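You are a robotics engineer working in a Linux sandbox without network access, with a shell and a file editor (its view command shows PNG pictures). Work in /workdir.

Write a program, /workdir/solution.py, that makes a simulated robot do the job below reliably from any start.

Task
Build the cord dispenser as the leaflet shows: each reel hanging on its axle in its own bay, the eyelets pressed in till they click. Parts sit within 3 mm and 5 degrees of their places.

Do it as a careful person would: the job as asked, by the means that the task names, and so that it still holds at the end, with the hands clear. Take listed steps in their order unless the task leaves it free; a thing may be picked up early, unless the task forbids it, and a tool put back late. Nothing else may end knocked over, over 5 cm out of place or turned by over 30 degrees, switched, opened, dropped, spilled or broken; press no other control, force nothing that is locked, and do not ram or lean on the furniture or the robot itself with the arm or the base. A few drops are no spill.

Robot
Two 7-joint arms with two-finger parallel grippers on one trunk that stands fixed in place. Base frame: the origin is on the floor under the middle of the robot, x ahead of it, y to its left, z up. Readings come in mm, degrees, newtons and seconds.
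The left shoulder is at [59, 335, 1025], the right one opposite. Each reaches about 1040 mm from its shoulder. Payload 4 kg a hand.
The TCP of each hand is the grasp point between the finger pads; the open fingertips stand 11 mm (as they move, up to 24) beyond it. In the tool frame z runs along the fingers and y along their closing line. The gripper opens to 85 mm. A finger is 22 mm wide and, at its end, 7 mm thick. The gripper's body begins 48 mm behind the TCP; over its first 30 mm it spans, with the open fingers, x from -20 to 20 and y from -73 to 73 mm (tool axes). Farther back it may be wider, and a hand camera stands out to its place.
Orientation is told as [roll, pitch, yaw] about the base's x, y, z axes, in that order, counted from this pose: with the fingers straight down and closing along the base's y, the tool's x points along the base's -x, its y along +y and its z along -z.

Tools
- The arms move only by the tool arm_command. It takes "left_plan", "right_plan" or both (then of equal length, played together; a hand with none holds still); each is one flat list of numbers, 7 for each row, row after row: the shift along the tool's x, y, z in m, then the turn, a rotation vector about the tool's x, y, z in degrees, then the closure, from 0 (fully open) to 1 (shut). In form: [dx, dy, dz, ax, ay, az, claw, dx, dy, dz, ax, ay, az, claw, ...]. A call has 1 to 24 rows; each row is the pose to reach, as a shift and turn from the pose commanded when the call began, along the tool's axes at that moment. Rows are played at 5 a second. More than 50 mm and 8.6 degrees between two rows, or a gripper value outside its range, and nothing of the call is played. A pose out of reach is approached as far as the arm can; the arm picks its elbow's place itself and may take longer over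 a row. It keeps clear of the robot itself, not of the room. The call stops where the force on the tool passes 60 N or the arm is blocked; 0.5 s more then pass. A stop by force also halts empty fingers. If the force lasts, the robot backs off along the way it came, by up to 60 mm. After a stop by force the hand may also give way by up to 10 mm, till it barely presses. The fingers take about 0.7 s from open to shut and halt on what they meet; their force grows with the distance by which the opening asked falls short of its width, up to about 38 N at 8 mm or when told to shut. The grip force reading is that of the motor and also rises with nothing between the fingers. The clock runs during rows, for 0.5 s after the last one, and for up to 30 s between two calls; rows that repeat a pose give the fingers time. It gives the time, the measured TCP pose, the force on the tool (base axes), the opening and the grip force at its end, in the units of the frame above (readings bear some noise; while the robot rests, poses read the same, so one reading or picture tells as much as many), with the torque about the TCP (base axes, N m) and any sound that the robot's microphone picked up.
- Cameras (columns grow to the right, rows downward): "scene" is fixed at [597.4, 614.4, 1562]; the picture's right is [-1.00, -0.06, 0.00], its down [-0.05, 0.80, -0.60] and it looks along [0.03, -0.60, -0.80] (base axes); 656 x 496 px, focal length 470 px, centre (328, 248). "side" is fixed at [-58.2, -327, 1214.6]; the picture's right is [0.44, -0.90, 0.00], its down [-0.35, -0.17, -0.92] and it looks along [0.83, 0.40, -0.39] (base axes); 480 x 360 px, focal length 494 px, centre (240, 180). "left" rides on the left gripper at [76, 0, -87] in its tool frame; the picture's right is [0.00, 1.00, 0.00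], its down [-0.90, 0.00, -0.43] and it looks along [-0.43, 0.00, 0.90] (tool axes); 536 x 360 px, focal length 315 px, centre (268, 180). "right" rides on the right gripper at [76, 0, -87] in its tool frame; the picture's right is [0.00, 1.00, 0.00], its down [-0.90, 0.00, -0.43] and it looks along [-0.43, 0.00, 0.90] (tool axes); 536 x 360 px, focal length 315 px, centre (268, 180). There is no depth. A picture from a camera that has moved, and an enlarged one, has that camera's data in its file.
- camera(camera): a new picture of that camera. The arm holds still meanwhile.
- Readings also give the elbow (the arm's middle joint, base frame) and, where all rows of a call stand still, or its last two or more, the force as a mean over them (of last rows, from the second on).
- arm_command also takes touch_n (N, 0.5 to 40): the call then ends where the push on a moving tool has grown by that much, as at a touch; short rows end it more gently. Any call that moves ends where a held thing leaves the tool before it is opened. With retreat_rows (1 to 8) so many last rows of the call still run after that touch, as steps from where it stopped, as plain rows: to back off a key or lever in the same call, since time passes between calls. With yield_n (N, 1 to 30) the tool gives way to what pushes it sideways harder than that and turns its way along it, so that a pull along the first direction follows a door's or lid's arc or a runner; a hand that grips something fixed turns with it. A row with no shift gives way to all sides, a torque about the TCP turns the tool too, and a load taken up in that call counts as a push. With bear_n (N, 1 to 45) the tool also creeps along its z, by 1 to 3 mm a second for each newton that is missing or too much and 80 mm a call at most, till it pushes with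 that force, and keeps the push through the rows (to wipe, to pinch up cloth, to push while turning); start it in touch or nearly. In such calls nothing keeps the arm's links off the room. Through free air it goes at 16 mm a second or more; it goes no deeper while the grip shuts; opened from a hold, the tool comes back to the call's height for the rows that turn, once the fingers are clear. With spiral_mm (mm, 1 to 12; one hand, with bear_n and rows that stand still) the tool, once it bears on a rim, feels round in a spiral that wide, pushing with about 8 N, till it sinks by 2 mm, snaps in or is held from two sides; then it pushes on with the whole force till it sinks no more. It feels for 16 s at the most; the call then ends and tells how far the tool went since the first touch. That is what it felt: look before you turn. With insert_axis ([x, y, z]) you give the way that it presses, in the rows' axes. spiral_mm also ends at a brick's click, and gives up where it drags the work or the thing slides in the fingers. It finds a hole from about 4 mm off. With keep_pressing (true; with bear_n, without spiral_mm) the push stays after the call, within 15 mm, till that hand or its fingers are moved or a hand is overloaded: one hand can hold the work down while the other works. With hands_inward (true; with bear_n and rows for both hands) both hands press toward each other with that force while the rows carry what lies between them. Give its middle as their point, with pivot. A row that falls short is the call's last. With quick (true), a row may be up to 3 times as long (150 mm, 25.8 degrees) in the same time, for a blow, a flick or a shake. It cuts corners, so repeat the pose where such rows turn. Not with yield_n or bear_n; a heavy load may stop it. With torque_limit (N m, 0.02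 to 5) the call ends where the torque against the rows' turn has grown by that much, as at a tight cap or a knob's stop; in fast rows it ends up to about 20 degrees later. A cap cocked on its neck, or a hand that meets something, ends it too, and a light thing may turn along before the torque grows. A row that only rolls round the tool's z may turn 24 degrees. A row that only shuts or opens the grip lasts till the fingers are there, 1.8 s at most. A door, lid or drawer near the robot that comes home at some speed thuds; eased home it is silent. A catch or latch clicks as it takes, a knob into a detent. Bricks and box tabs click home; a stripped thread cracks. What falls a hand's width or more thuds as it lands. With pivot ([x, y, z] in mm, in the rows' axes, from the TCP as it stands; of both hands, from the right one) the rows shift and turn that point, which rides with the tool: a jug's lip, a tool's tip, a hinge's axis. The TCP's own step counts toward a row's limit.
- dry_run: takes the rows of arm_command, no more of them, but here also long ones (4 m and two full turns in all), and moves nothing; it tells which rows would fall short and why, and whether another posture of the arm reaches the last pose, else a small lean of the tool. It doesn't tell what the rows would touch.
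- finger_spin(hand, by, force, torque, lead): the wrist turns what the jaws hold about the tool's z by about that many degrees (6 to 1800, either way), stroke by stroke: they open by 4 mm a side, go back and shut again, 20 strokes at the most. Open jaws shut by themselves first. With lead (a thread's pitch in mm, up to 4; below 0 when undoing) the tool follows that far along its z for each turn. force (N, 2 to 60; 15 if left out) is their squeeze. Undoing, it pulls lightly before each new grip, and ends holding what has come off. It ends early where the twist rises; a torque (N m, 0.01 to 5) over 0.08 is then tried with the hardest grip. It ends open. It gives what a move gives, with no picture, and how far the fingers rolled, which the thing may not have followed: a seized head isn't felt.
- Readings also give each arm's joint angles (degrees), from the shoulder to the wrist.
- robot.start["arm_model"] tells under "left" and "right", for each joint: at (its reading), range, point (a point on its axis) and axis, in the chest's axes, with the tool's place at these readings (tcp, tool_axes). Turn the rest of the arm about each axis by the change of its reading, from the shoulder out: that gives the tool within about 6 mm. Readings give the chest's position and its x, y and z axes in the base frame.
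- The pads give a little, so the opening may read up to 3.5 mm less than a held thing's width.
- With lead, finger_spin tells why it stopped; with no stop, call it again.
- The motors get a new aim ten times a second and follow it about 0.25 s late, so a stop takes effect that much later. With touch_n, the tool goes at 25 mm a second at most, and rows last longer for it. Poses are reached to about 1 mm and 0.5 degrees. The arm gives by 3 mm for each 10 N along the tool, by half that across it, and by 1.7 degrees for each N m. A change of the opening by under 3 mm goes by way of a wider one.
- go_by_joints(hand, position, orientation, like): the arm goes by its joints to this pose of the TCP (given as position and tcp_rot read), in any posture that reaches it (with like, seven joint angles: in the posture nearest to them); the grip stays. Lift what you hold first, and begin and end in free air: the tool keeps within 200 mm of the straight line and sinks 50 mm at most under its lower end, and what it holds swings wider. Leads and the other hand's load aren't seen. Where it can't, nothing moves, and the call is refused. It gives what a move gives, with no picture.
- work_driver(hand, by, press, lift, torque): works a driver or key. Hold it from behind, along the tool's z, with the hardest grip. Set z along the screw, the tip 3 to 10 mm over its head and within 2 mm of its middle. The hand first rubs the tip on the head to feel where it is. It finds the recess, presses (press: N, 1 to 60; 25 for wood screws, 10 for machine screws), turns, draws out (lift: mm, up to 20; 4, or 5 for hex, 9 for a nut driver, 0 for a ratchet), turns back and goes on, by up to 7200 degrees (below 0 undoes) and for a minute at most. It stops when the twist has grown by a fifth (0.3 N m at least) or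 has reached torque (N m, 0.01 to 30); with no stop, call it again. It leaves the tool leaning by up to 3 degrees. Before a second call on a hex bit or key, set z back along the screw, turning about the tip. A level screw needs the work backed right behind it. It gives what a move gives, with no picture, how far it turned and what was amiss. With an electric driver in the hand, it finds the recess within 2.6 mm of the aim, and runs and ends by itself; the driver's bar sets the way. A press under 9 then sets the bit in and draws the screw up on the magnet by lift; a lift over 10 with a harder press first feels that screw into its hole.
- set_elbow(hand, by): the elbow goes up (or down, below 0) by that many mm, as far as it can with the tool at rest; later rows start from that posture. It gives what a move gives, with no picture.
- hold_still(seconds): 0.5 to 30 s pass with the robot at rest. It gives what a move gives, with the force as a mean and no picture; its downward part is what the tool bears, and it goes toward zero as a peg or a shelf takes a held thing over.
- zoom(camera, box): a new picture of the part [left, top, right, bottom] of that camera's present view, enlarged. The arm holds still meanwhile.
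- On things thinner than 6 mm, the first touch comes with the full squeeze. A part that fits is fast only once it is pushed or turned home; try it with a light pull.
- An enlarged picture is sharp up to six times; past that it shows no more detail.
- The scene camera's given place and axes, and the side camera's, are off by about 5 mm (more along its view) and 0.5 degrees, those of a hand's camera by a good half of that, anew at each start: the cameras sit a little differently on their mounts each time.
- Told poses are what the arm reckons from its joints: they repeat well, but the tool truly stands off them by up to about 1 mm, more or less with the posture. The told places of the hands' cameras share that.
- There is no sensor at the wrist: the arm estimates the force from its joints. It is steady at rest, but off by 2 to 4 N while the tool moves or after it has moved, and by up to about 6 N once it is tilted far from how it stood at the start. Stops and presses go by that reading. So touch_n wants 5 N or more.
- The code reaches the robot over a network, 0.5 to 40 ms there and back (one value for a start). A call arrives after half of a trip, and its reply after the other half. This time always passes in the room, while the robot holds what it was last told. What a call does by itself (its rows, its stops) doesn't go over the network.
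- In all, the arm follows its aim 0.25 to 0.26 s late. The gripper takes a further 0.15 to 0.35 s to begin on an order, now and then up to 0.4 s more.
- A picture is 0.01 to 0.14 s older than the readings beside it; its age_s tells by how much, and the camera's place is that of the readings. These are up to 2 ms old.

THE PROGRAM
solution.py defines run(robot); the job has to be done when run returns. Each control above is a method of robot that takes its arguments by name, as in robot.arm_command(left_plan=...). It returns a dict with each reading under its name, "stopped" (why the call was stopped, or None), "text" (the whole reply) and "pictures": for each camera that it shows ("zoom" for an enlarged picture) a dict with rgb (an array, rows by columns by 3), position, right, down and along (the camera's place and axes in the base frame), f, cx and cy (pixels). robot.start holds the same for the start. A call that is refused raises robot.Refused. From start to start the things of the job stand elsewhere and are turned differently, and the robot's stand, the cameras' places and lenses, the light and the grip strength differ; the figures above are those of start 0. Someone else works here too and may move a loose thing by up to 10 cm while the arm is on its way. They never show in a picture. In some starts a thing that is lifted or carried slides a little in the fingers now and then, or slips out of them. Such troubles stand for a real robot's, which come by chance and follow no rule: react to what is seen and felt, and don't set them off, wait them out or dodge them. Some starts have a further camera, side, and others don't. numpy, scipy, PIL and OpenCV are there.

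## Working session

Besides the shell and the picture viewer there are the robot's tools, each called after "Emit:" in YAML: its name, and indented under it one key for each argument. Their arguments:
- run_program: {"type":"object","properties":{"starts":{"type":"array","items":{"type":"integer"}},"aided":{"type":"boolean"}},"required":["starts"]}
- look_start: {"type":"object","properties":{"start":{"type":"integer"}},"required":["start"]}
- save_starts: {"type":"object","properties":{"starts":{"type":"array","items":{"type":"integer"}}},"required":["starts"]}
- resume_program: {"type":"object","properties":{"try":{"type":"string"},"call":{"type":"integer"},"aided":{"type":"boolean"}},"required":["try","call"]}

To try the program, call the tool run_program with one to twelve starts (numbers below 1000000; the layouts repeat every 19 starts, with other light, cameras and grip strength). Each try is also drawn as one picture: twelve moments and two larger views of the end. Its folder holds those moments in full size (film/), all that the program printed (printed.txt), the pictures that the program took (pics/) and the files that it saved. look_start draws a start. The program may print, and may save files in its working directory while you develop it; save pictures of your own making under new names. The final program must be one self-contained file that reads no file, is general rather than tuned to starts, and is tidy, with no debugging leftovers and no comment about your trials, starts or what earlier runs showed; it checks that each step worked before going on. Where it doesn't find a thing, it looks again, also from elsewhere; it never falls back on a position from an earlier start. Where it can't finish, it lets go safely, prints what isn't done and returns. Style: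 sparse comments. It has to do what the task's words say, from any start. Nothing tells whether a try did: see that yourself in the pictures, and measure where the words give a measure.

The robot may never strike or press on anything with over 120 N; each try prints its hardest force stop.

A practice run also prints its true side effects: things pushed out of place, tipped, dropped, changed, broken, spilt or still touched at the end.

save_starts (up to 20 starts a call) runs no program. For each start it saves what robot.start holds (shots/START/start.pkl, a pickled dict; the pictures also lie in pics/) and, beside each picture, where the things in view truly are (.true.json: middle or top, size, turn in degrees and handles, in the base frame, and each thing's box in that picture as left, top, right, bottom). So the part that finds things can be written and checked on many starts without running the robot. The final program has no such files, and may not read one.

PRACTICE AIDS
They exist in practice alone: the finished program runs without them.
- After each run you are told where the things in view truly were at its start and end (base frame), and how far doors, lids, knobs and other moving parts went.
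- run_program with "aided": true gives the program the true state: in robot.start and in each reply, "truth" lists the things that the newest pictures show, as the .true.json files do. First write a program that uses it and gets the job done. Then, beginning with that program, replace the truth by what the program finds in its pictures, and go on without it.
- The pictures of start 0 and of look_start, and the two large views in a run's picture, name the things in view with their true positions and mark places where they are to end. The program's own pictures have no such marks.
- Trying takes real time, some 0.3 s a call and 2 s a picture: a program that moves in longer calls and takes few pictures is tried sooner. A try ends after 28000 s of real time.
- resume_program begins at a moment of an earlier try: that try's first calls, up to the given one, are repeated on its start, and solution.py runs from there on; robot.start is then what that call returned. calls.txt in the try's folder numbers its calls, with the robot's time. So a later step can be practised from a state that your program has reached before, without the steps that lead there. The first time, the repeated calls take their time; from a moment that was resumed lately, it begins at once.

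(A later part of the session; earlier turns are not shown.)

```bash
cd /workdir && cat src/60_job.py
```

```text
# ---------------------------------------------------------------- the job

SURVEY_SPOTS = ((620, -230), (790, -200), (740, 30), (590, 30), (620, 310), (810, 290))


class Job:
    def __init__(self, robot):
        self.arms = [Arm(robot, "left"), Arm(robot, "right")]
        self.bench = Bench()
        self.held = self.grasp = self.in_hand = None
        self.tries_in_hand = 0

    # ------------------------------------------------------------ moving about

    def overhead(self, pose):
        """The pose raised till the hand and its load pass over everything on the table."""
        points = hand_shape(0).corners
        if self.held:
            points = np.vstack([points, apply(self.in_hand, self.held.shape.corners)])
        return raised(pose, max(0, self.bench.top(self.held) + 18 - apply(pose, points)[:, 2].min()))

    def travel(self, goal):
        arm, step = self.arm, 25 if self.held else 45
        if norm((place(goal) - place(arm.aim))[:2]) > 25 or norm(to_twist(inv(arm.aim) @ goal)[3:]) > 12:
            for via in (self.overhead(arm.aim), self.overhead(goal)):
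                if not np.allclose(via, arm.aim) and not np.allclose(via, goal):
                    arm.move(via, step)
        arm.move(goal, step)

    def skim(self, goal):
        """Carries the held part to goal at the height of goal, if nothing is in the way."""
        arm = self.arm
        start = raised(arm.aim, max(0, goal[2, 3] - arm.aim[2, 3]))
        points = np.vstack([hand_shape(self.grasp.width).skin, apply(self.in_hand, self.held.shape.skin)])
        if min(self.bench.room(apply(pose, points), self.held) for pose in arm.way(start, goal, 9, 5)) < 3:
            return self.travel(goal)
        arm.move(start, 12)
        return arm.move(goal, 12)

    def park(self):
        self.travel(level((470, self.arm.side * 470, 1080), self.arm.side * 45) @ DOWN)

    def use(self, arm):
        if arm is not self.arm:
            self.park()
            self.arm = arm

    # ------------------------------------------------------------ finding things

    def view_of(self, spot, distance, avoid=()):
        """A view of a spot on the table, from another side than the views to avoid."""
        spot = np.r_[spot[:2], self.bench.table + 25]
        if not self.held:
            self.use(min(self.arms, key=lambda arm: norm(spot - arm.shoulder) - 120 * (arm is self.arm)))
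        self.travel(self.overhead(self.arm.viewpoint(spot, distance, [place(view.pose) for view in avoid])))
        if not self.held:
            self.arm.grip(OPEN)
        view = self.arm.look()
        if self.held:
            self.check_hold()
            view.screens.append((self.held.shape, self.held.pose))
        return view

    def survey(self):
        bench = self.bench
        for arm in self.arms:
            arm.calibrate()
        views = [self.view_of(spot, 340) for spot in SURVEY_SPOTS]
        self.find_base(views[2:4])
        if not label_shows(views, bench.base):
            bench.set_base(bench.base @ turn(z=180))
        for name, count in KIT.items():
            kind = KINDS[name]
            for score, pose in detect(views, kind, kind.rests[:1], bench.table, bench.things(), 3 * count + 3):
                if bench.missing(name) and score > kind.good and not occupied(kind, pose, bench.things()):
                    bench.add(kind, pose)
                    dbg('found', kind.name, score, to_twist(pose))

    def find_base(self, views=()):
        bench, views = self.bench, list(views)
        known, kind = bench.base is not None, Kind("base", bench.assembly, "wood", 0.5)
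        facing = heading(bench.base) if known else 0
        for spot in [*([place(bench.base)] * 2 if known else [None]), *SURVEY_SPOTS]:
            if spot is not None:
                views.append(self.view_of(spot, 340, views))
            trials = [fit(views[-2:], bench.assembly, level(place(guess), facing + wrap(heading(guess) - facing, 180)),
                          (3, 3, 1 if known else 5, 0.1, 0.1, 1))
                      for view in views[-2:] for guess in candidates(view, kind, kind.rests, bench.table, (), 6)]
            pose, score = max(trials, key=second, default=(None, 0))
            dbg('find base', score, pose is not None and to_twist(pose))
            if score > kind.good:
                if not known and abs(pose[2, 3] - bench.table) > 4:
                    bench.table = pose[2, 3]
                return bench.set_base(level((*pose[:2, 3], bench.table), heading(pose)))
        raise Setback("the base is not to be found")

    def search(self, name):
        """Looks for the missing parts of a sort, first where one was last seen."""
        bench, kind, views, examined = self.bench, KINDS[name], [], []
        spots = [bench.last_seen[name]] * 2 if name in bench.last_seen else []
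        for spot in [*spots, *SURVEY_SPOTS] if bench.missing(name) else ():
            views.append(self.view_of(spot, 290, views))
            for rests in (kind.rests, kind.odd_rests):
                for score, pose in detect(views[-1:], kind, rests, bench.table, bench.things())[:4]:
                    if score > 0.65 * kind.good and all(norm(place(pose) - other) > 35 for other in examined):
                        examined.append(place(pose))
                        dbg(' candidate', score, to_twist(pose))
                        if self.examine(kind, pose) and not bench.missing(name):
                            return
        if not bench.loose(name):
            raise Setback(f"no {name} is to be found")

    def examine(self, kind, guess):
        """Looks at what may be a part from several sides. True if it is one; it is then added to the bench."""
        bench, wide, close, poses = self.bench, [], [], [guess]
        middle = apply(guess, kind.inner).mean(0)
        for _ in range(3):
            wide.append(self.view_of(middle, 200 + kind.size.max() / 3, wide))
            close.append(self.arm.look(apply(guess, kind.shape.corners), 40) if kind.size.max() < 100 else wide[-1])
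            poses += candidates(wide[-1], kind, kind.rests + kind.odd_rests, bench.table, bench.things(), 5,
                                (middle[:2] - 55, middle[:2]))
        trials = [(pose, 0) for pose in poses]
        for spread, keep in ((3, 6), (1.5, 3), (1, 1)):
            freedom = np.r_[[spread] * 3, np.minimum(spread * 4, spread * 200 / np.maximum(
                np.roll(kind.size, 1), np.roll(kind.size, 2)))]
            trials = sorted((match(close, kind, pose, freedom, bench.things()) for pose, _ in trials),
                            key=second)[-keep:]
        pose, score = trials[0]
        dbg(' examine', kind.name, score, to_twist(kind.plainest(pose, bench.table)))
        if score < 0.9 * kind.good or occupied(kind, pose, bench.things()):
            return False
        bench.add(kind, pose)
        return True

    # ------------------------------------------------------------ measuring

    def see_base(self, views, shifts=(0,)):
        """Finds the base exactly, close to where it was. False if it is not there."""
        bench = self.bench
        loose = [(part.shape, part.pose) for part in bench.loose()]
        guess = level(place(bench.base), heading(bench.base))
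        pose, score = max((fit(views, bench.assembly, guess @ shift(x), (2, 2, 1, 0.15, 0.15, 0.8), loose)
                           for x in shifts), key=second)
        dbg('  base', score, to_twist(pose))
        there = score > 0.45 and norm(place(pose) - place(guess)) < 10
        if there:
            bench.set_base(pose)
        return there

    def see_part(self, part, view, coloured=True):
        """Finds a loose part exactly, close to where it was. Returns how far off that was."""
        before, others = part.pose, self.bench.things(part)
        freedom = freedom_at(before, 2.5, 0.1, 0.1, 2) * part.kind.telling
        pose, score = fit([view], part.shape, before, freedom, others)
        dbg('  see', part.name, score, to_twist(inv(before) @ pose), place(pose), colour_share([view], part.kind, pose, others))
        if score < 0.85 * part.kind.good or coloured and colour_share([view], part.kind, pose, others) < 0.25:
            raise self.bench.lose(part, "is not where it was")
        part.pose = pose
        return part.sideways_from(before)

    def check_hold(self):
        part = self.held
        part.pose = self.arm.pose @ self.in_hand
        if self.arm.gap < self.grasp.width / 2:
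            self.held = None
            raise self.bench.lose(part, "has slipped out of the fingers")

    def see_held(self, view=None):
        """Finds how the held part sits in the fingers."""
        self.check_hold()
        part, tool, guess = self.held, self.arm.pose, self.held.pose
        small = part.shape in (EYELET, AXLE)
        if small or view is None:
            view = self.arm.look(part.corners(), 30)
        freedom = freedom_at(guess, 1.5, 0.4, 0.4, 0.2 if small else 2, tool[:3, 1]) * part.kind.telling
        if part.shape in (TIE_RAIL, GUIDE_RAIL):
            freedom[4] = 2
        for width in (1, 4):
            trials = [fit([view], part.shape, raised(guess, -slid), freedom * width) for slid in (0, 4, 8, 12, 16)]
            pose, score = max(trials, key=lambda trial: trial[1] - 0.005 * norm(place(trial[0]) - place(guess)))
            dbg('  held', score, to_twist(inv(guess) @ pose), 'gap', self.arm.gap)
            if score > part.kind.good:
                if part.shape is AXLE and abs(pose[2, 3] - guess[2, 3]) < 1.5:
                    pose[2, 3] = guess[2, 3]
                part.pose, self.in_hand = pose, inv(tool) @ pose
                return
        raise Setback(f"the {part.name} has shifted in the fingers")

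    # ------------------------------------------------------------ planning

    def plan(self, part, start, target, exact=True):
        """The easiest way to take a part from start to target."""
        best, easiest = Plan(np.inf, None, None, None, None), self.bench.easiest
        for arm, grasp in itertools.product(self.arms, part.how.grasps):
            cost = grasp.cost + (arm is not self.arm)
            if cost < best.cost and (grasp.exact or not exact):
                taking, source = easiest(arm, part, start, grasp.pose, grasp.width + part.how.spare)
                if cost + taking < best.cost:
                    putting, end = easiest(arm, part, raised(target, 1), grasp.pose, grasp.width + 8)
                    best = min(best, Plan(cost + taking + putting, arm, grasp, source, raised(end, -1)), key=first)
        return best

    def fetch(self, name, targets):
        """Picks up the handiest part for the most awkward of the targets, and returns that target."""
        for _ in range(4):
            self.search(name)
            plan, part = max((min(((self.plan(part, part.pose, target), part) for part in self.bench.loose(name)),
                                  key=lambda option: option[0].cost) for target in targets),
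                             key=lambda option: option[0].cost)
            dbg(' plan', name, plan.arm and plan.arm.name, plan.cost, plan.arm and (place(plan.start), lean_of(plan.start @ plan.grasp.pose), np.array(plan.arm.posture(plan.start @ plan.grasp.pose)), np.array(plan.arm.posture(plan.end @ plan.grasp.pose))))
            if plan.cost < 14 or not self.rearrange(part, targets, plan.cost):
                self.pick(part, plan)
                return plan.end
        raise Setback(f"the {name} cannot be taken to its place")

    def rearrange(self, part, targets, limit=np.inf):
        """Sets a part down where it is easier to take on to a target. False if that gains nothing."""
        options = []
        for extra, station in self.bench.stations(part):
            plan = self.plan(part, part.pose, station, exact=False)
            if plan.arm:
                onward = min((self.plan(part, station, target).cost for target in targets), default=0)
                if station[2, 2] > part.pose[2, 2] + 0.4:
                    onward = min(onward, 100 - 30 * station[2, 2])
                if onward < limit - 4:
                    options.append(plan._replace(cost=extra + plan.cost + onward))
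        if options:
            plan = min(options, key=first)
            dbg(' rearrange', part.name, plan.arm.name, plan.cost, to_twist(plan.end), lean_of(plan.start @ plan.grasp.pose), lean_of(plan.end @ plan.grasp.pose))
            self.pick(part, plan)
            self.set_down(plan.end)
        return bool(options)

    # ------------------------------------------------------------ picking up and setting down

    def hover(self, part, grasp):
        """Brings the open hand just short of its grasp and finds the part exactly."""
        for _ in range(4):
            goal = part.pose @ grasp.pose
            self.travel(raised(goal, part.corners()[:, 2].max() + 14 - apply(goal, hand_shape(0).corners)[:, 2].min()))
            self.arm.grip(grasp.width + part.how.spare)
            if self.see_part(part, self.arm.look(part.corners())) < 4:
                return
        raise self.bench.lose(part, "does not keep still")

    def reach_down(self, part, grasp):
        arm, goal = self.arm, part.pose @ grasp.pose
        arm.trim()
        arm.feel(goal, 8, 5)
        if arm.pose[2, 3] > goal[2, 3] + 3:
            self.bench.blocked.append(goal)
            arm.move(raised(arm.pose, 30))
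            raise self.bench.lose(part, "cannot be reached by the fingers")

    def centre_axle(self, reel, grasp):
        """Centres the reel between the fingers, then the axle, whose length proves that it is there."""
        arm = self.arm
        self.reach_down(reel, grasp)
        arm.grip(grasp.width - 2)
        arm.grip(OPEN)
        self.reach_down(reel, pinch(0, (0, 0, 0), 63, 7, np.degrees(np.arcsin(grasp.pose[0, 2]))))
        arm.grip(59)
        length = arm.gap
        dbg('  squeeze', arm.gap)
        arm.grip(grasp.width + reel.how.spare)
        arm.move(raised(reel.pose @ grasp.pose, 3), 8)
        if length < 60.5:
            self.bench.threaded.remove(reel.name)
            self.bench.last_seen["axle"] = place(reel.pose)
            raise Setback(f"the {reel.name} has no axle in it")

    def pick(self, part, plan):
        if not plan.arm:
            raise Setback(f"the {part.name} is out of reach")
        self.use(plan.arm)
        arm, grasp, part.pose = plan.arm, plan.grasp, plan.start
        self.hover(part, grasp)
        if part.name in self.bench.threaded and grasp.exact:
            self.centre_axle(part, grasp)
        self.reach_down(part, grasp)
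        arm.grip(0)
        lag = to_twist(inv(arm.pose) @ part.pose @ grasp.pose)
        dbg('  gap', arm.gap, arm.force, lag)
        if abs(arm.gap - grasp.width + 1) > (3 if grasp.exact else 8):
            self.bench.blocked.append(part.pose @ grasp.pose)
            arm.grip(max(arm.gap, grasp.width) + part.how.spare)
            arm.move(raised(arm.aim, 30))
            raise self.bench.lose(part, "was not between the fingers")
        self.held, self.grasp, self.tries_in_hand = part, grasp, 0
        self.in_hand = from_twist(lag * (1, 0, 1, 0, 1, 0)) @ inv(grasp.pose)
        arm.move(raised(arm.aim, 14), 5)

    def let_go(self):
        self.check_hold()
        self.held = None
        self.arm.grip(self.arm.gap + 9)

    def set_down(self, pose=None):
        """Sets the held part down at pose, or else wherever that is easiest."""
        part, arm, bench = self.held, self.arm, self.bench
        if pose is None:
            options = [(extra, *bench.easiest(arm, part, station, inv(self.in_hand), self.grasp.width + 8))
                       for extra, station in bench.stations(part)]
            pose = min(options, key=lambda option: option[0] + min(option[1], 99))[2]
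        self.travel(raised(pose @ inv(self.in_hand), 25))
        with contextlib.suppress(Setback):
            self.see_held()
        if self.held:
            arm.settle(raised(pose @ inv(self.in_hand), 13))
            arm.feel(raised(pose @ inv(self.in_hand), -0.5), 6, 2)
            self.let_go()
            arm.move(raised(arm.aim, 35), 8)
            bench.parts.remove(part)
            bench.add(part.kind, pose)

    # ------------------------------------------------------------ mounting

    def line_up(self, end):
        """Brings the held part just above where it engages. end is its seat's pose in the base's frame."""
        part, arm, bench = self.held, self.arm, self.bench
        self.travel(self.overhead(bench.base @ end @ inv(self.in_hand)))
        for looks, height in enumerate((15, 5, 2, 2, 2)):
            view = arm.look()
            self.see_held(view)
            if not self.see_base([view], (0,) if looks else range(-60, 61, 12)):
                self.find_base()
                raise Setback("the base was not where it had been")
            sideways = part.sideways_from(bench.base @ end)
            dbg('  off', sideways, to_twist(inv(bench.base @ end) @ part.pose))
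            arm.trim()
            arm.move(raised(bench.base @ end @ inv(self.in_hand), part.how.entry + height), 3 if looks else 20)
            if looks > 1 and sideways < 1.5:
                return

    def lower(self, end):
        """Lowers the held part into its seat; where it sits on a rim, it tries a little to each side."""
        part, arm = self.held, self.arm
        for nudge in ((0, 0), (2, 0), (-2, 0), (0, 1.7), (0, -1.7)):
            goal = self.bench.base @ shift(*nudge) @ end @ inv(self.in_hand)
            if any(nudge):
                arm.settle(raised(goal, part.how.entry + 2))
            free = arm.force  # dbg
            arm.feel(raised(goal, 1 if part.shape is REEL else -1.5), 7 if part.shape is REEL else 12, 1.5)
            self.check_hold()
            dbg('  down', nudge, to_twist(inv(self.bench.base @ end) @ part.pose), arm.force - free)
            if arm.pose[2, 3] < goal[2, 3] + part.how.engaged:
                return
            arm.move(raised(arm.pose, part.how.entry + 3), 4)
            self.see_held()
        raise Setback(f"the {part.name} does not go in")

    def bear_down(self, force, clicks):
        """Presses harder step by step, up to force or till more clicks are heard than so far."""
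        arm, free = self.arm, self.arm.force
        for _ in range(force // 3):
            if arm.force[2] - free[2] < force and arm.clicks == clicks:
                arm.push(4)
                dbg('  push', place(arm.pose), arm.force - free)
        arm.move(arm.pose, 4)

    def press_home(self, part, clicks):
        """Presses on the top of a part with the shut fingertips."""
        arm, top = self.arm, apply(part.pose, (0, 0, part.shape.corners[:, 2].max()))
        poses = [pinch(0, top, 0, -abs(lean) / 8, lean, heading(self.bench.base) + yaw).pose
                 for lean in LEANS for yaw in range(0, 360, 180 if part.shape is CHEEK else 30)]
        goal = min(poses, key=lambda pose: arm.effort(pose) - 3 * self.bench.room(
            apply(pose, hand_shape(0).skin), part, within=3))
        self.travel(raised(goal, 45))
        arm.grip(0)
        arm.settle(raised(goal, 12))
        arm.feel(raised(goal, -6), 5, 2)
        self.bear_down(25 if part.shape is EYELET else 8, clicks)
        arm.move(raised(goal, 60), 20)
        arm.grip(40)

    def is_seated(self, part, end, within=2.5):
        """Looks whether a part is in its seat; if in doubt, from further sides too."""
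        views = [self.arm.look()]
        while True:
            self.see_base(views)
            seat = self.bench.base @ end
            freedom = np.array([1.5, 1.5, 2.5, 1.5, 1.5, 1]) * part.kind.telling
            part.pose, score = max((fit(views, part.shape, raised(seat, height), freedom, self.bench.things(part))
                                    for height in (0, part.how.entry)), key=second)
            offset = to_twist(inv(seat) @ part.pose)
            dbg('  result', score, offset)
            if score > part.kind.good and norm(offset[:3]) < within and norm(offset[3:]) < 3.5:
                return True
            if len(views) == 3:
                return False
            views.append(self.view_of(place(seat), 230, views))

    def put(self, end):
        part, arm, bench = self.held, self.arm, self.bench
        self.line_up(end)
        clicks = arm.clicks
        self.lower(end)
        if part.shape is not REEL:
            self.bear_down(25 if part.shape is EYELET else 4, clicks)
        self.let_go()
        arm.move(raised(arm.aim, 50), 20)
        if part.shape is EYELET:
            if arm.clicks == clicks:
                self.press_home(part, clicks)
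            home = arm.clicks > clicks or self.is_seated(part, end, 1.2)
        else:
            home = self.is_seated(part, end)
            if not home and part.shape is not REEL and part.sideways_from(bench.base @ end) < 4:
                self.press_home(part, self.arm.clicks)
                home = self.is_seated(part, end)
        if not home:
            raise bench.lose(part, "has not gone home")
        bench.set_seat(part, min(STEPS[part.name], key=lambda seat: norm(seat - place(end))))

    def thread(self, reel):
        """Pushes the held axle through a reel where it lies. A reel that gives way shows that the axle missed."""
        axle, arm, bench = self.held, self.arm, self.bench
        reel.pose = bench.easiest(arm, axle, reel.pose, self.grasp.pose, 18)[1]

        def goal(y, z):
            return reel.pose @ shift(0, y, z) @ inv(self.in_hand)

        def push_to(y, z):
            arm.trim()
            arm.feel(goal(y, z), 8, 3)
            dbg('  in', to_twist(inv(reel.pose) @ arm.pose @ self.in_hand))
            self.check_hold()
            return self.see_part(reel, arm.look(), False)

        self.skim(goal(-62, 14))
        self.see_held()
        self.see_part(reel, arm.look(), False)
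        arm.move(goal(-60, 0), 5)
        try:
            for z in (0, 1.6, -1.6):
                arm.settle(goal(-56.5, z))
                if push_to(-49.5, z) < 1.5:
                    break
            else:
                raise Setback(f"the axle does not find the bore of the {reel.name}")
            for y in (-40, -22, -2):
                given = push_to(y, z)
                z -= 0.8 * (given > 2)
                if given > 7 and y < -30:
                    raise Setback(f"the axle pushes the {reel.name} away")
        except Setback:
            arm.move(goal(-65, 0), 5)
            raise
        self.let_go()
        bench.parts.remove(axle)
        bench.threaded.add(reel.name)
        arm.move(goal(-15, 2), 8)

    def advance(self, name):
        """Mounts one part of a sort, or takes a step towards that."""
        bench = self.bench
        if self.held:
            self.check_hold()
            self.tries_in_hand += 1
            if self.tries_in_hand > 2 or self.held.name != name or not self.grasp.exact:
                return self.set_down()
        if KINDS[name].shape is REEL and name not in bench.threaded:
            self.search(name)
            reel = bench.loose(name)[0]
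            if not any(alike(reel.pose, home, 4) for home in bench.homes[name]) and self.rearrange(reel, []):
                reel = bench.loose(name)[0]
            self.fetch("axle", [reel.pose])
            return self.thread(reel)
        seats = [bench.base @ shift(*seat) for seat in bench.open_seats(name)]
        if not self.held:
            return self.put(inv(bench.base) @ self.fetch(name, seats))
        cost, end = min((bench.easiest(self.arm, self.held, seat, inv(self.in_hand), self.grasp.width + 8)
                         for seat in seats), key=first)
        return self.put(inv(bench.base) @ end) if cost < np.inf else self.set_down()

    def complete(self, name):
        """Mounts all parts of a sort, trying again after setbacks."""
        for count in range(len(STEPS[name]), 0, -1):
            for _ in range(12):
                if len(self.bench.open_seats(name)) < count:
                    break
                try:
                    self.advance(name)
                except Setback as setback:
                    dbg('SETBACK', setback)
                    self.trouble = setback
            else:
                raise self.trouble


def run(robot):
    job = Job(robot)
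    try:
        job.survey()
        for name in STEPS:
            job.complete(name)
    except Setback as setback:
        print(f"Giving up: {setback}.")
    job.park()
```

```bash
cd /workdir && cat src/55_bench.py src/50_arm.py
```

```text
# ---------------------------------------------------------------- how each part is handled

# A grasp's pose is the tool's, in the part's frame. One that is not exact only serves to move a part on the table.
Grasp = namedtuple("Grasp", "cost width pose exact")
# spare: extra opening on the way in; twins: turns that leave the part the same;
# entry: the height above its seat at which it meets its neighbours; engaged: the height below which it is in.
Handling = namedtuple("Handling", "spare twins entry engaged grasps")
Plan = namedtuple("Plan", "cost arm grasp start end")


def pinch(cost, point, width, depth, lean=0, yaw=0, tilt=0, exact=True):
    """A grasp with the fingertips depth past point; lean turns about the closing line, tilt about the part's y."""
    pose = shift(*point) @ turn(y=-tilt) @ turn(z=yaw) @ turn(y=-lean) @ DOWN @ shift(z=depth - fingertip(width))
    return Grasp(cost, width, pose, exact)


def both_ways(*values):
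    return sorted({e * value for value in values for e in (-1, 1)}, key=abs)


LEANS = both_ways(*range(0, 41, 5))


def cheek_grasps():
    for lean in LEANS:
        yield pinch(0, (0, 0, 50), 18, 14, lean)
    for lean in both_ways(0, 20, 35, 45, 55, 90):
        yield pinch(4, (0, 0, 52), 44, 1.5, lean, 90, exact=False)


def rail_grasps():
    """A tilted hand holds a rail across its diagonal, and so reaches farther."""
    for tilt, depth, y, lean in itertools.product(both_ways(0, 12, 17, 22, 28), (10, 7, 4), both_ways(0, 7),
                                                  both_ways(0, 5, 10, 15)):
        yield pinch(abs(lean) / 10 + abs(y) / 10 + 2 * bool(tilt) + ((10 - depth) / 3) ** 2,
                    (0, y, 5), 23.5 if tilt else 22, depth, lean, 90, tilt)
    for y, depth in itertools.product(both_ways(0, 55, 95), (3.5, -0.5)):
        for tilt in both_ways(0, 25, 90, 155):
            yield pinch(6 + abs(y) / 20 - depth / 2, (0, y, 5), 10 if abs(tilt) == 90 else 23, depth, 0, 90, tilt, False)


def eyelet_grasps():
    for lean in range(0, 56, 5):
        yield pinch(lean / 10, (0, 0, 5.5), 18, max(0.5, 4 - lean / 8), lean)
    for lean in both_ways(20, 45, 65, 90, 115, 135, 180):
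        yield pinch(5, (0, 0, 5.5), 18, 5 if abs(lean) == 90 else 0.5 if abs(lean) < 120 else -2.5, lean,
                    exact=abs(lean) < 50)


def axle_grasps():
    for tilt, depth in itertools.product(both_ways(0, 5, 10, 15, 20, 30), (7.5, 3.5)):
        yield pinch(7.5 - depth + abs(tilt) / 10, (0, -34.5, 0), 10, depth, 0, -90, tilt)
    for y, lean, depth in itertools.product(both_ways(0, 15, 30), both_ways(0, 25, 50), (3.5, 1)):
        yield pinch(5 - depth + abs(y) / 15, (0, y, 0), 10, depth, lean, -90, exact=False)


def reel_grasps():
    for lean in LEANS:
        yield pinch(0, (0, 0, 18.5), 46, 4 - 8 * np.tan(np.radians(abs(lean))), lean)
    for lean, tilt in itertools.product(both_ways(0, 30), range(0, 360, 30)):
        yield pinch(4, (0, lean / 6, 0), 46, 6, lean, 90, tilt, False)


HALF_TURNS = [turn(), turn(z=180)]
HANDLING = {
    CHEEK: Handling(16, HALF_TURNS, 12, 8, [*cheek_grasps()]),
    **dict.fromkeys((TIE_RAIL, GUIDE_RAIL), Handling(9, HALF_TURNS, 11, 7, [*rail_grasps()])),
    EYELET: Handling(10, [turn(z=yaw) for yaw in range(0, 360, 15)], 10, 6.5, [*eyelet_grasps()]),
    AXLE: Handling(12, HALF_TURNS, 3, 3, [*axle_grasps()]),
    REEL: Handling(26, HALF_TURNS, 20, 9, [*reel_grasps()]),
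}

# The leaflet's steps: a sort of part and its seats in the frame of the dispenser's base.
STEPS = {
    "cheek": [(0, y, 8) for y in SLOTS],
    "tie rail": [(PIN_X, 0, 38)],
    "guide rail": [(-PIN_X, 0, 38)],
    "eyelet": [(-PIN_X, y, 52) for y in BAYS.values()],
    **{colour + " reel": [(0, y, 63.5)] for colour, y in BAYS.items()},
}
KIT = {**{name: len(seats) for name, seats in STEPS.items()}, "axle": len(BAYS)}


# ---------------------------------------------------------------- what is known of the things on the table

class Part:
    def __init__(self, kind, pose):
        self.kind, self.name, self.shape, self.pose = kind, kind.name, kind.shape, pose
        self.how = HANDLING[self.shape]
        self.seat = None

    def corners(self):
        return apply(self.pose, self.shape.corners)

    def sideways_from(self, pose):
        return norm((self.corners() - apply(pose, self.shape.corners))[:, :2], axis=1).max()


class Bench:
    def __init__(self):
        self.table, self.base, self.assembly = TABLE, None, BASE
        self.parts, self.racks, self.threaded, self.blocked = [], [], set(), []
        self.homes = {name: [] for name in KIT}
        self.last_seen = {}

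    def things(self, *but):
        return [(BASE, self.base), *self.racks] + [(part.shape, part.pose) for part in self.parts if part not in but]

    def loose(self, name=None):
        return [part for part in self.parts if not part.seat and name in (None, part.name)]

    def open_seats(self, name):
        return [seat for seat in STEPS[name] if all(part.seat != seat for part in self.parts)]

    def missing(self, name):
        known = sum(part.name == name for part in self.parts)
        return known + len(self.threaded) * (name == "axle") < KIT[name]

    def add(self, kind, pose):
        pose = kind.plainest(pose, self.table)
        self.parts.append(Part(kind, pose))
        homes = self.homes[kind.name]
        at_home = pose[2, 2] > 0.999 and abs(pose[2, 3] - self.table - kind.rests[0][2, 3]) < 1
        if at_home and len(homes) < KIT[kind.name]:
            homes.append(pose)
            if kind.shape in RACKS:
                self.racks.append((RACKS[kind.shape], pose))

    def lose(self, part, why):
        self.parts.remove(part)
        self.last_seen[part.name] = place(part.pose)
        return Setback(f"the {part.name} {why}")

    def set_base(self, pose):
        self.base = pose
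        for part in self.parts:
            if part.seat:
                part.pose = pose @ shift(*part.seat)

    def set_seat(self, part, seat):
        part.seat, whole = seat, Shape(6)
        whole.add(self.assembly, 0 * Z)
        whole.add(part.shape, np.array(seat))
        self.assembly = whole
        self.set_base(self.base)
        self.blocked.clear()

    def top(self, *but):
        return max([self.table + 70] + [part.corners()[:, 2].max() for part in self.parts if part not in but])

    def room(self, points, *but, within=8):
        """How far the points stay from the table and the things on it."""
        room = min(points[:, 2].min() - self.table, within)
        points = points[points[:, 2] < self.table + 130]
        for shape, at in self.things(*but):
            local = apply(inv(at), points)
            local = local[((local > shape.corners.min(0) - within) & (local < shape.corners.max(0) + within)).all(1)]
            if len(local):
                room = min(room, shape.distance(local).min())
        return room

    def easiest(self, arm, part, pose, grasp, gap):
        """(cost, pose) of the twin of a part's pose at which the grasp is easiest."""
        best = (np.inf, pose)
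        for cost, twin in sorted(((arm.effort(pose @ t @ grasp), pose @ t) for t in part.how.twins), key=first):
            if cost < best[0]:
                tool = twin @ grasp
                room = self.room(apply(tool, hand_shape(gap).skin), part)
                cost += 3 * max(0, 1 - room) + 6 * sum(norm(to_twist(inv(tool) @ bad)) < 10 for bad in self.blocked)
                best = min(best, (cost if room > -2.5 else np.inf, twin), key=first)
        return best

    def free_spots(self, part):
        """The roomiest spot near a part, and the roomiest near the middle of the table."""
        spots = grid((520, -220), (780, 330), 25, self.table)
        taken = np.vstack([apply(at, shape.skin)[:, :2] for shape, at in self.things(part)])
        lack = np.maximum(part.kind.size.max() / 2 + 45 - KDTree(taken).query(spots[:, :2])[0], 0)
        return [spots[np.argmin(8 * lack + norm(spots - near, axis=1))]
                for near in (place(part.pose), (600, 0, self.table))]

    def stations(self, part):
        """(cost, pose) of the places where a part can be set down to be grasped anew."""
        kind, found = part.kind, [(0, home) for home in self.homes[part.name]]
        rolls = {EYELET: (90,), TIE_RAIL: (0, 40, -40), GUIDE_RAIL: (0, 40, -40, 100, -100)}.get(part.shape, (0,))
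        for spot, yaw, roll in itertools.product(self.free_spots(part), range(0, 360, 45), rolls):
            if yaw < 180 or part.shape is EYELET:
                found.append((8, level(spot, yaw) @ kind.resting((0, roll), 0)))
        outline = part.shape.skin * 1.1
        return [(cost, pose) for cost, pose in found if not alike(pose, part.pose, 3)
                and self.room(apply(raised(pose, 4 + part.how.entry * (not cost)), outline), part) > 0]


# ---------------------------------------------------------------- an arm and its camera

DOWN = turn(y=180)
LENS = shift(76, 0, -87) @ turn(y=-25.55) @ turn(z=90)
OPEN = 85.3


class Setback(Exception):
    """A step did not work out and may be tried again."""


def lean_of(pose):
    """The tool's lean from the vertical, as a rotation vector in the base frame."""
    axis = np.cross(-Z, pose[:3, 2])
    return unit(axis) * np.degrees(np.arctan2(norm(axis), -pose[2, 2]))


def yaw_of(pose):
    return heading(turn(*-lean_of(pose)) @ pose)


def raised(pose, height):
    return shift(z=height) @ pose


class Arm:
    def __init__(self, robot, name):
        self.robot, self.name = robot, name
        self.side = 1 if name == "left" else -1
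        self.shoulder = np.add(robot.start["chest position"], robot.start["arm_model"][name]["point"][1])
        self.mount_error = np.eye(4)
        self.opening = OPEN
        self.clicks = 0
        self.read(robot.start)
        self.aim = self.pose
        self.cast = (0, 0)
        self.cast = colour_cast(self.view(robot.start["pictures"][name]))

    def call(self, control, **arguments):
        try:
            reply = control(**arguments)
        except self.robot.Refused as refusal:
            raise Setback(f"the robot refused a call: {refusal}") from refusal
        self.clicks += len(re.findall("heard:.*(?:snap|click)", reply["text"]))
        return reply

    def read(self, reply):
        angles = Rotation.from_euler("xyz", reply[self.name + "_tcp_rot"], degrees=True)
        self.pose = shift(*reply[self.name + "_position"]) @ turn(*angles.as_rotvec(degrees=True)) @ DOWN
        self.gap = reply[self.name + "_finger_gap"]
        self.force = np.array(reply[self.name + "_contact_force"])
        self.joints = reply[self.name + "_joint angles"]

    def posture(self, pose):
        """The wrist's distance from the shoulder, its bend and its roll, with the elbow up and out."""
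        out = place(pose) - 309.5 * pose[:3, 2] - self.shoulder
        span, ahead = norm(out), unit(out)
        outward = unit(np.cross(Z, ahead))
        elbow = 0.82 * np.cross(ahead, outward) + 0.57 * self.side * outward
        slant = np.arccos(np.clip((span ** 2 + 314.5 ** 2 - 421 ** 2) / (2 * span * 314.5), -1, 1))
        forearm = (np.cos(slant) * ahead - np.sin(slant) * elbow) @ pose[:3, :3]
        return span, np.degrees(np.arccos(forearm[2])), -self.side * np.degrees(np.arctan2(forearm[1], forearm[0]))

    def strain(self, pose):
        """0 for an easy pose, growing towards the arm's limits; infinite beyond them."""
        span, bend, roll = self.posture(pose)
        if not 300 < span < 731 or bend > 113 or abs(roll) > 177:
            return np.inf
        return (max(span - 690, 0) / 20) ** 2 + (max(abs(roll) - 160, 0) / 6) ** 2 + max(bend - 103, 0) / 5

    def effort(self, pose):
        """How unhandy it is to work at a pose, coming from above."""
        if pose[2, 2] > -0.4:
            return np.inf
        return (max(self.strain(pose), self.strain(raised(pose, 40))) + abs(self.posture(pose)[2] - 125) / 80
                + (norm(lean_of(pose)) / 25) ** 2)

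    def play(self, poses, **options):
        """Plays poses as rows. Returns why the arm stopped early, or None."""
        claw = float(np.interp(self.opening, (0, 20.9, 42.8, OPEN), (1, 0.75, 0.5, 0)))
        for done in range(0, len(poses), 20):
            batch = poses[done:done + 20]
            rows = [[*to_twist(inv(self.aim) @ pose) / (1e3, 1e3, 1e3, 1, 1, 1), claw] for pose in batch]
            reply = self.call(self.robot.arm_command, **{self.name + "_plan": np.ravel(rows).tolist()}, **options)
            self.read(reply)
            if reply["stopped"] or "out of reach" in reply["text"]:
                self.aim = self.pose
                return reply["stopped"] or "out of reach"
            self.aim = batch[-1]
        return None

    def way(self, start, goal, step, turn_step):
        """Poses on the straight line to goal; the wrist rolls the way round that its joint allows."""
        spin = wrap(yaw_of(goal) - yaw_of(start))
        if abs(spin) > 5 or norm(place(goal) - place(start)) > 120:
            spin += 360 * round((self.side * (self.joints[6] - self.posture(goal)[2]) - spin) / 360)
        a, b = (np.r_[place(pose), lean_of(pose)] for pose in (start, goal))
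        count = int(max(norm(b[:3] - a[:3]) / step, (norm(b[3:] - a[3:]) + abs(spin)) / turn_step)) + 1
        strides = np.ones(count) if count < 2 or step < 10 else np.r_[0.4, np.ones(count - 1), 0.5, 0.15]
        return [from_twist(a + t * (b - a)) @ turn(z=yaw_of(start) + t * spin) @ DOWN
                for t in np.cumsum(strides) / strides.sum()]

    def move(self, goal, step=45.0, turn_step=8.0):
        for _ in range(3):
            gap = self.gap
            stop = self.play(self.way(self.aim, goal, step, turn_step))
            if self.gap < gap - 6:
                raise Setback(f"something has slipped out of the {self.name} hand")
            if stop is None or np.abs(to_twist(inv(goal) @ self.pose)).max() < 1.5:
                return
            if stop != "out of reach":
                break
        raise Setback(f"the {self.name} arm stopped: {stop}")

    def feel(self, goal, force, step=3.0):
        """Moves slowly to goal, or till the hand meets that force."""
        self.play(self.way(self.aim, goal, step, 2.0), touch_n=force)

    def push(self, depth):
        """Aims deeper than the hand can go, at a slant that makes the yielding arm press straight down."""
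        inward = unit((self.shoulder - place(self.aim)) * (1, 1, 0))
        goal = shift(*depth * (0.22 * inward - Z)) @ self.aim
        self.play(self.way(self.aim, goal, 2.0, 2.0) + [goal])

    def trim(self, share=0.8):
        """Takes the arm's present lag behind its aim into account for the next move."""
        self.aim = self.aim @ from_twist(to_twist(inv(self.aim) @ self.pose) * share * np.repeat((1, 0.6), 3))

    def settle(self, goal):
        """Moves to a goal nearby as exactly as the arm can."""
        for _ in range(3):
            self.trim()
            self.move(goal, 3)
            if norm(to_twist(inv(goal) @ self.pose)) < 0.55:
                return

    def grip(self, opening):
        if opening != self.opening:
            self.opening = opening
            self.play([self.aim] * 3)

    def view(self, picture):
        return View(picture, self.pose @ LENS @ self.mount_error, [(hand_shape(self.gap, False), self.pose)], self.cast)

    def look(self, points=None, margin=18):
        """A picture of the hand's camera, enlarged to the given points if any."""
        if points is not None:
            whole = self.view(self.robot.start["pictures"][self.name])
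            pixels = np.clip(whole.project(points), 0, whole.size)
            half = whole.size / 2 * np.clip(((np.ptp(pixels, axis=0) + 2 * margin) / whole.size).max(), 0.25, 1)
            middle = np.clip((pixels.min(0) + pixels.max(0)) / 2, half, whole.size - half)
            if half[0] < 0.42 * whole.size[0]:
                box = [int(v) for v in (*(middle - half), *(middle + half))]
                return self.view(self.call(self.robot.zoom, camera=self.name, box=box)["pictures"]["zoom"])
        return self.view(self.call(self.robot.camera, camera=self.name)["pictures"][self.name])

    def calibrate(self):
        """Finds how the camera sits on its mount from where it sees the open finger pads."""
        pads = pads_shape(self.gap)
        views = [self.look(apply(self.pose, half), 26) for half in np.split(pads.points, 2)]
        for view in views:
            view.screens = []
        seen, score = max((fit(views, pads, self.pose @ shift(*offset), (1.7, 1.7, 1.7, 0.2, 0.2, 0.2), finest=0.05)
                           for offset in itertools.product((-5, 0, 5), repeat=3)), key=lambda trial: trial[1])
        dbg('cal', score)
        if score > 0.65:
            self.mount_error = inv(LENS) @ inv(seen) @ views[0].pose
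        return score > 0.65

    def viewpoint(self, spot, distance, avoid=()):
        """The easiest pose whose camera looks steeply at spot, from other sides than the eyes to avoid."""
        out = spot - self.shoulder
        bearing = np.degrees(np.arctan2(out[1], out[0]))
        best, least = None, np.inf
        for lean, yaw in itertools.product(range(0, 41, 8), range(0, 181, 15)):
            pose = turn(z=bearing) @ turn(y=-lean) @ turn(z=self.side * yaw) @ DOWN
            pose[:3, 3] = spot - apply(pose @ LENS, distance * unit(np.array([0, -0.12, 1])))
            sight = unit(place(pose @ LENS) - spot)
            cost = self.strain(pose) + 12 * (1 - sight[2]) + abs(self.posture(pose)[2] - self.joints[6]) / 40
            cost += sum(12 * max(0, 0.5 - norm(sight - unit(eye - spot))) for eye in avoid)
            if cost < least:
                best, least = pose, cost
        return self.viewpoint(spot - 0.05 * out, distance) if best is None else best
```

```bash
cd /workdir && cat src/30_fit.py dev/surv.py dev/common.py dev/tail.py dev/b.sh
```

```text
# ---------------------------------------------------------------- matching shapes to pictures

def camera_pose(picture):
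    pose = shift(*picture["position"])
    u, _, vt = np.linalg.svd(np.column_stack([picture[k] for k in ("right", "down", "along")]))
    pose[:3, :3] = u @ vt
    return pose


class View:
    """A picture, its camera's pose, and the (shape, pose) pairs that stand before the lens."""

    def __init__(self, picture, pose, screens=(), cast=(0, 0)):
        self.rgb = np.asarray(picture["rgb"])
        self.image = cv2.GaussianBlur(np.log(self.rgb.astype(np.float32) + 40) * 130, (0, 0), 0.8)
        self.pose, self.screens, self.cast, self.maps = pose, list(screens), cast, {}
        self.f, self.centre = picture["f"], np.array([picture["cx"], picture["cy"]]) - 0.5
        self.size = np.array(self.rgb.shape[1::-1])

    def project(self, points):
        local = (points - self.pose[:3, 3]) @ self.pose[:3, :3]
        return self.centre + self.f * local[..., :2] / np.maximum(local[..., 2:], 1.0)

    def shows(self, pixels, border=3):
        return ((pixels > border) & (pixels < self.size - 1 - border)).all(-1)

    def hidden(self, points, others=()):
        hidden = np.zeros(len(points), bool)
        for shape, pose in [*self.screens, *others]:
            back = inv(pose)
            hidden |= shape.hides(apply(back, points), apply(back, place(self.pose)), 0.3)
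        return hidden

    def steps(self, pixels, along, reach):
        """Offsets and strengths of the six strongest colour steps across each edge point."""
        across = np.column_stack([-along[:, 1], along[:, 0]])
        offsets = np.arange(-reach - 2, reach + 3)
        profile = 0
        for slide in (-2, -1, 0, 1, 2):
            at = ((pixels + slide * along)[:, None] + offsets[:, None] * across[:, None]).astype(np.float32)
            profile = profile + cv2.remap(self.image, at, None, cv2.INTER_LINEAR,
                                          borderMode=cv2.BORDER_REPLICATE) / 5
        change = (profile[:, 2:] - profile[:, :-2]) / 2
        grey = change.mean(2)
        slope = np.sqrt(grey ** 2 + 3 * ((change - grey[..., None]) ** 2).sum(2))
        before, here, after = slope[:, :-2], slope[:, 1:-1], slope[:, 2:]
        strength = np.where((here >= before) & (here > after) & (here > 1.2), here, 0)
        exact = offsets[2:-2] + 0.5 * (after - before) / np.maximum(2 * here - before - after, 1e-3)
        best = np.argsort(-strength, 1)[:, :6]
        strength = np.take_along_axis(strength, best, 1)
        return np.where(strength > 0, np.take_along_axis(exact, best, 1), 1e3), strength


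class Match:
    """The edges of a shape at a pose, paired with the colour steps near them in one view."""

    def __init__(self, view, shape, pose, reach, others):
        eye = place(view.pose)
        local, tangents, trust = shape.edges(apply(inv(pose), eye))
        points = apply(pose, local)
        pixels = view.project(points)
        along = view.project(apply(pose, local + tangents)) - pixels
        scale = view.f / np.maximum((points - eye) @ view.pose[:3, 2], 1.0)
        keep = view.shows(pixels) & (norm(along, axis=1) > 0.25 * scale) & ~view.hidden(points, others)
        self.view, self.local, self.pixels = view, local[keep], pixels[keep]
        self.trust, self.scale = trust[keep], scale[keep]
        along = unit(along[keep])
        self.across = np.column_stack([-along[:, 1], along[:, 0]])
        if keep.any():
            span = int(np.clip(reach * np.median(self.scale), 3, 110))
            self.offsets, strength = view.steps(self.pixels, along, span)
            self.merit = strength ** 2 / (strength ** 2 + 9) * np.sqrt(
                strength / np.maximum(strength.max(1, keepdims=True), 1e-6))

    def drift(self, pose):
        return ((self.view.project(apply(pose, self.local)) - self.pixels) * self.across).sum(1)

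    def misses(self, pose, slack):
        """For each point, the way in mm to its likeliest step and how well that step agrees."""
        miss = (self.offsets - self.drift(pose)[:, None]) / self.scale[:, None]
        slack = np.maximum(slack, 0.8 / self.scale) + 0.5 * (1 - self.trust)
        agree = self.merit * np.exp(-0.5 * (miss / slack[:, None]) ** 2)
        best = agree.argmax(1)[:, None]
        return np.take_along_axis(miss, best, 1)[:, 0], np.take_along_axis(agree, best, 1)[:, 0]

    def slopes(self, pose):
        moved = np.column_stack([self.drift(pose @ nudge) for nudge in NUDGES])
        return (moved - self.drift(pose)[:, None]) / (0.01 * self.scale[:, None])

    def votes(self, pose, twists, slack):
        """How well each of many small moves of the pose would agree with the steps."""
        bins = np.arange(-40, 41) * slack / 2
        misses = (self.offsets / self.scale[:, None])[..., None] - bins
        table = (self.merit[..., None] * np.exp(-0.5 * np.minimum((misses / slack) ** 2, 50))).max(1)
        index = np.clip(np.rint(self.slopes(pose) @ twists.T * 2 / slack) + 40, 0, 80).astype(int)
        return self.trust @ np.take_along_axis(table, index, 1)


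NUDGES = [from_twist(row) for row in 0.01 * np.eye(6)]
SCATTER = np.vstack([np.zeros(6), np.random.default_rng(0).normal(size=(2500, 6))])


def rating(agree, trust, across):
    """How well edges agree, from 0 to 1: overall, and those of the direction that agrees least."""
    overall, angles = agree @ trust / (trust.sum() + 3), np.arange(8) * np.pi / 8
    weights = trust[:, None] * (across @ np.array([np.cos(angles), np.sin(angles)])) ** 8
    return np.sqrt(overall * np.min((agree @ weights + 1.5 * overall) / (weights.sum(0) + 1.5)))


def fit(views, shape, pose, freedom, others=(), finest=0.2):
    """Moves a pose till the shape's edges lie on the pictures'. Returns it with a score from 0 to 1.

    freedom tells how far the pose may plausibly be off, along and about its own axes.
    """
    start, freedom = pose, np.maximum(freedom, 1e-4)
    stiffness = np.diag(1 / freedom ** 2)
    levers = np.sqrt((shape.points ** 2).sum(1).mean() - (shape.points ** 2).mean(0))
    spread = np.hypot(freedom[:3].max(), (np.radians(freedom[3:]) * levers).max())
    for stage, slack in enumerate(np.geomspace(max(spread / 3, 0.5), finest, 4)[[0, 0, 1, 2, 3]]):
        matches = [Match(view, shape, pose, 3 * slack if stage else 3 * spread, others) for view in views]
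        matches = [m for m in matches if len(m.local) > 5]
        if not matches:
            return start, 0.0
        if stage == 0:
            votes = sum(m.votes(pose, SCATTER * freedom, slack) for m in matches)
            pose = pose @ from_twist(freedom * SCATTER[np.argmax(votes * (1 - 0.004 * (SCATTER ** 2).sum(1)))])
            continue
        trust = np.concatenate([m.trust for m in matches])
        noise = np.concatenate([np.hypot(slack, 0.5 / m.scale) for m in matches])
        slopes = np.vstack([m.slopes(pose) for m in matches])
        for _ in range(4):
            miss, agree = (np.concatenate(c) for c in zip(*(m.misses(pose, slack) for m in matches)))
            weighted = slopes.T * (agree * trust / noise ** 2)
            pull = weighted @ miss - stiffness @ to_twist(inv(start) @ pose)
            pose = pose @ from_twist(np.linalg.solve(weighted @ slopes + stiffness, pull))
    return pose, rating(agree, trust, np.vstack([m.across for m in matches]))

__name__='x'
import sys;A=sys.argv[1:];sys.argv=sys.argv[:1]
exec(open('/workdir/dev/plan.py').read())
for d in A:
    sc={}
    def dbg(*a):
        if a[0]=='found': sc.setdefault(a[1][:3],[]).append(a[2])
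        if a[0]=='find base': sc['base']=[a[1]]
    V=allviews(d);V=[V[i] for i in sorted(V)[:6]];r=Replay('/workdir/runs/'+d);job=Job(r);it=iter(V);job.view_of=lambda *a:next(it)
    t0=time.time();job.survey();tj=truejob(int(d.split('start')[1])%19).bench;b=job.bench
    err=[min([norm(place(p.pose)-place(q.pose)) for p in b.parts if p.name==q.name],default=999) for q in tj.parts]
    pts=apply(b.base,[(-70,y,z) for y in range(-30,31,5) for z in range(2,19,2)])
    lab=[round(float(max(sample(v,colour_map(v,"brass"),p).reshape(13,-1).max(1).mean() for v in V if unit(apply(inv(b.base),place(v.pose))+70*X)[0]<-.1)),2) for p in (pts,pts+90*b.base[:3,1])]
    print(d,len(b.parts),'err',round(max(err),1),[q.name for q,e in zip(tj.parts,err) if e>5],'head',round(heading(b.base)-heading(tj.base),1),'label',lab,' '.join(f'{k}{min(v):.2f}' for k,v in sc.items()),round(time.time()-t0),flush=True)
import os;os.environ["OPENBLAS_NUM_THREADS"]="1";os.environ["OMP_NUM_THREADS"]="1"
import glob,pickle,sys,time,os,json
for _f in sorted(glob.glob('/workdir/src/*.py')): exec(compile(open(_f).read(),_f,'exec'))
np.set_printoptions(precision=2,suppress=True,linewidth=160)
def load(f): return pickle.load(open(f,'rb'))
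def tcp(o,n):
    T=shift(*o[n+'_position']);T[:3,:3]=Rotation.from_euler('xyz',o[n+'_tcp_rot'],degrees=True).as_matrix()@np.diag([-1.,1,-1]);return T
def overlay(view,items,others=(),sc=2):
    im=cv2.resize(view.rgb,None,fx=sc,fy=sc,interpolation=cv2.INTER_CUBIC)
    for shape,pose in items:
        m=Match(view,shape,pose,1,others)
        if not len(m.local): continue
        _,a=m.misses(pose,0.2)
        for p,g in zip(m.pixels,a): cv2.circle(im,tuple(int(v) for v in ((p+.5)*sc-.5)*16),20,(0,255,0) if g>.4 else (255,0,0),-1,cv2.LINE_AA,4)
    return im
def mont(ims,cols,fn='/workdir/pics/a.png',sc=1):
    h=max(i.shape[0] for i in ims);w=max(i.shape[1] for i in ims)
    M=np.zeros((h*((len(ims)+cols-1)//cols),w*cols,3),np.uint8)
    for k,i in enumerate(ims): M[k//cols*h:k//cols*h+i.shape[0],k%cols*w:k%cols*w+i.shape[1]]=i
    if sc!=1:M=cv2.resize(M,None,fx=sc,fy=sc,interpolation=cv2.INTER_AREA)
    cv2.imwrite(fn,M[...,::-1])
def fit_dims(make,p,free,obs,freedom,it=5,fl=0.3):
    """obs: list of [views,pose,others]"""
    p=dict(p)
    for k in range(it):
        sh=make(**p);rows=[];rhs=[];W=[];n=len(free)+6*len(obs)
        alt=[make(**{**p,f:p[f]+1e-4}) for f in free]
        for i,o in enumerate(obs):
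            o[1],sc=fit(o[0],sh,o[1],freedom,o[2])
            for v in o[0]:
                m=Match(v,sh,o[1],2.5,o[2]);miss,ag=m.misses(o[1],max(fl,1.0*.6**k))
                eye=apply(inv(o[1]),place(v.pose));J=np.zeros((len(miss),n));loc=m.local
                for j,a in enumerate(alt):
                    q=a.edges(eye)[0];D=norm(loc[:,None]-q[None],axis=2);m.local=np.where(D.min(1)[:,None]<.01,q[D.argmin(1)],loc)
                    J[:,j]=m.drift(o[1])/m.scale/1e-4
                m.local=loc
                for j in range(6): J[:,len(free)+6*i+j]=m.drift(o[1]@NUDGES[j])/m.scale/.01
                rows.append(J);rhs.append(miss);W.append(ag*m.trust/.04)
        J=np.vstack(rows);r=np.concatenate(rhs);W=np.concatenate(W)
        H=(J.T*W)@J+np.diag(np.r_[np.ones(len(free)),np.tile(1/np.maximum(freedom,1e-3)**2,len(obs))])
        d=np.linalg.solve(H,(J.T*W)@r);sd=np.sqrt(np.diag(inv(H)))
        for j,f in enumerate(free):p[f]+=d[j]
        for i,o in enumerate(obs): o[1]=o[1]@from_twist(d[len(free)+6*i:][:6])
    print(', '.join(f'{f}={p[f]:.2f}({sd[j]:.2f})' for j,f in enumerate(free)),'rms',np.sqrt(W@np.minimum(r**2,9)/W.sum()))
    return p
def dbg(*a): print(*[round(float(x),2) if isinstance(x,float) else x for x in a])
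def loadlog(d):
    L=load(d+'/log.pkl')
    for n,k,o in L:
        for p in o['pictures'].values(): p['rgb']=cv2.imdecode(p['rgb'],1)
    return L
class Replay:
    class Refused(Exception): pass
    class End(BaseException): pass
    def __init__(s,d): s.log=loadlog(d);s.start=s.log[0][2];s.i=0
    def __getattr__(s,n):
        def f(**k):
            s.i+=1
            if s.i>=len(s.log) or s.log[s.i][0]!=n: raise s.End(f'{s.i} {n}')
            return s.log[s.i][2]
        return f
def rundir(k): return glob.glob(f'/workdir/runs/{int(k):03d}_*')[0]
def allviews(d):
    global dbg
    _d=dbg;dbg=lambda *a:None
    r=Replay(d if '/' in d else '/workdir/runs/'+d);A={n:Arm(r,n) for n in ('left','right')}
    for a in A.values(): a.calibrate()
    dbg=_d;V={}
    for i,(n,k,o) in enumerate(r.log):
        if 'right_position' in o:
            for a in A.values(): a.read(o)
        if n in('zoom','camera') and i>4 and k['camera'] in A:
            a=A[k['camera']];v=V[i]=a.view(list(o['pictures'].values())[0]);v.truth=o.get('truth');v.tool=a.pose;v.gap=a.gap
    return V


class _Log:
    def __init__(s, robot):
        s.r, s.Refused, s.start, s.log = robot, robot.Refused, robot.start, []
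        s.keep('start', {}, robot.start)

    def keep(s, n, k, o):
        o = dict(o)
        o['pictures'] = {c: {**p, 'rgb': cv2.imencode('.png', np.asarray(p['rgb']))[1]} for c, p in o.get('pictures', {}).items()}
        s.log.append((n, k, o))

    def __getattr__(s, n):
        def f(**k):
            o = getattr(s.r, n)(**k)
            s.keep(n, k, o)
            if n not in ('camera', 'zoom'):
                ex = [l for l in o['text'].split('\n') if not l.startswith(('left_', 'right_', 'chest', 'time_s', 'left joints', 'right joints'))]
                if ex:
                    dbg('TEXT', ex)
            return o
        return f


_run, _lines = run, []


def dbg(*a):
    _lines.append(f'[{len(_L.log)-1}] ' + ' '.join(str(round(float(x), 2)) if isinstance(x, float) else str(x) for x in a))


def run(robot):
    global _L
    import pickle, traceback, time
    np.set_printoptions(precision=2, suppress=True, linewidth=200)
    _L = _Log(robot)
    t0 = time.time()
    try:
        _run(_L)
    except Exception:
        dbg(traceback.format_exc()); print(traceback.format_exc()[-600:])
    finally:
        dbg('real', time.time() - t0, 'cpu', time.process_time())
        pickle.dump(_L.log, open('log.pkl', 'wb'))
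        open('dbg.txt', 'w').write('\n'.join(_lines) + '\n')
cd /workdir; cat src/*.py dev/tail.py > solution.py; python3 solution.py
```

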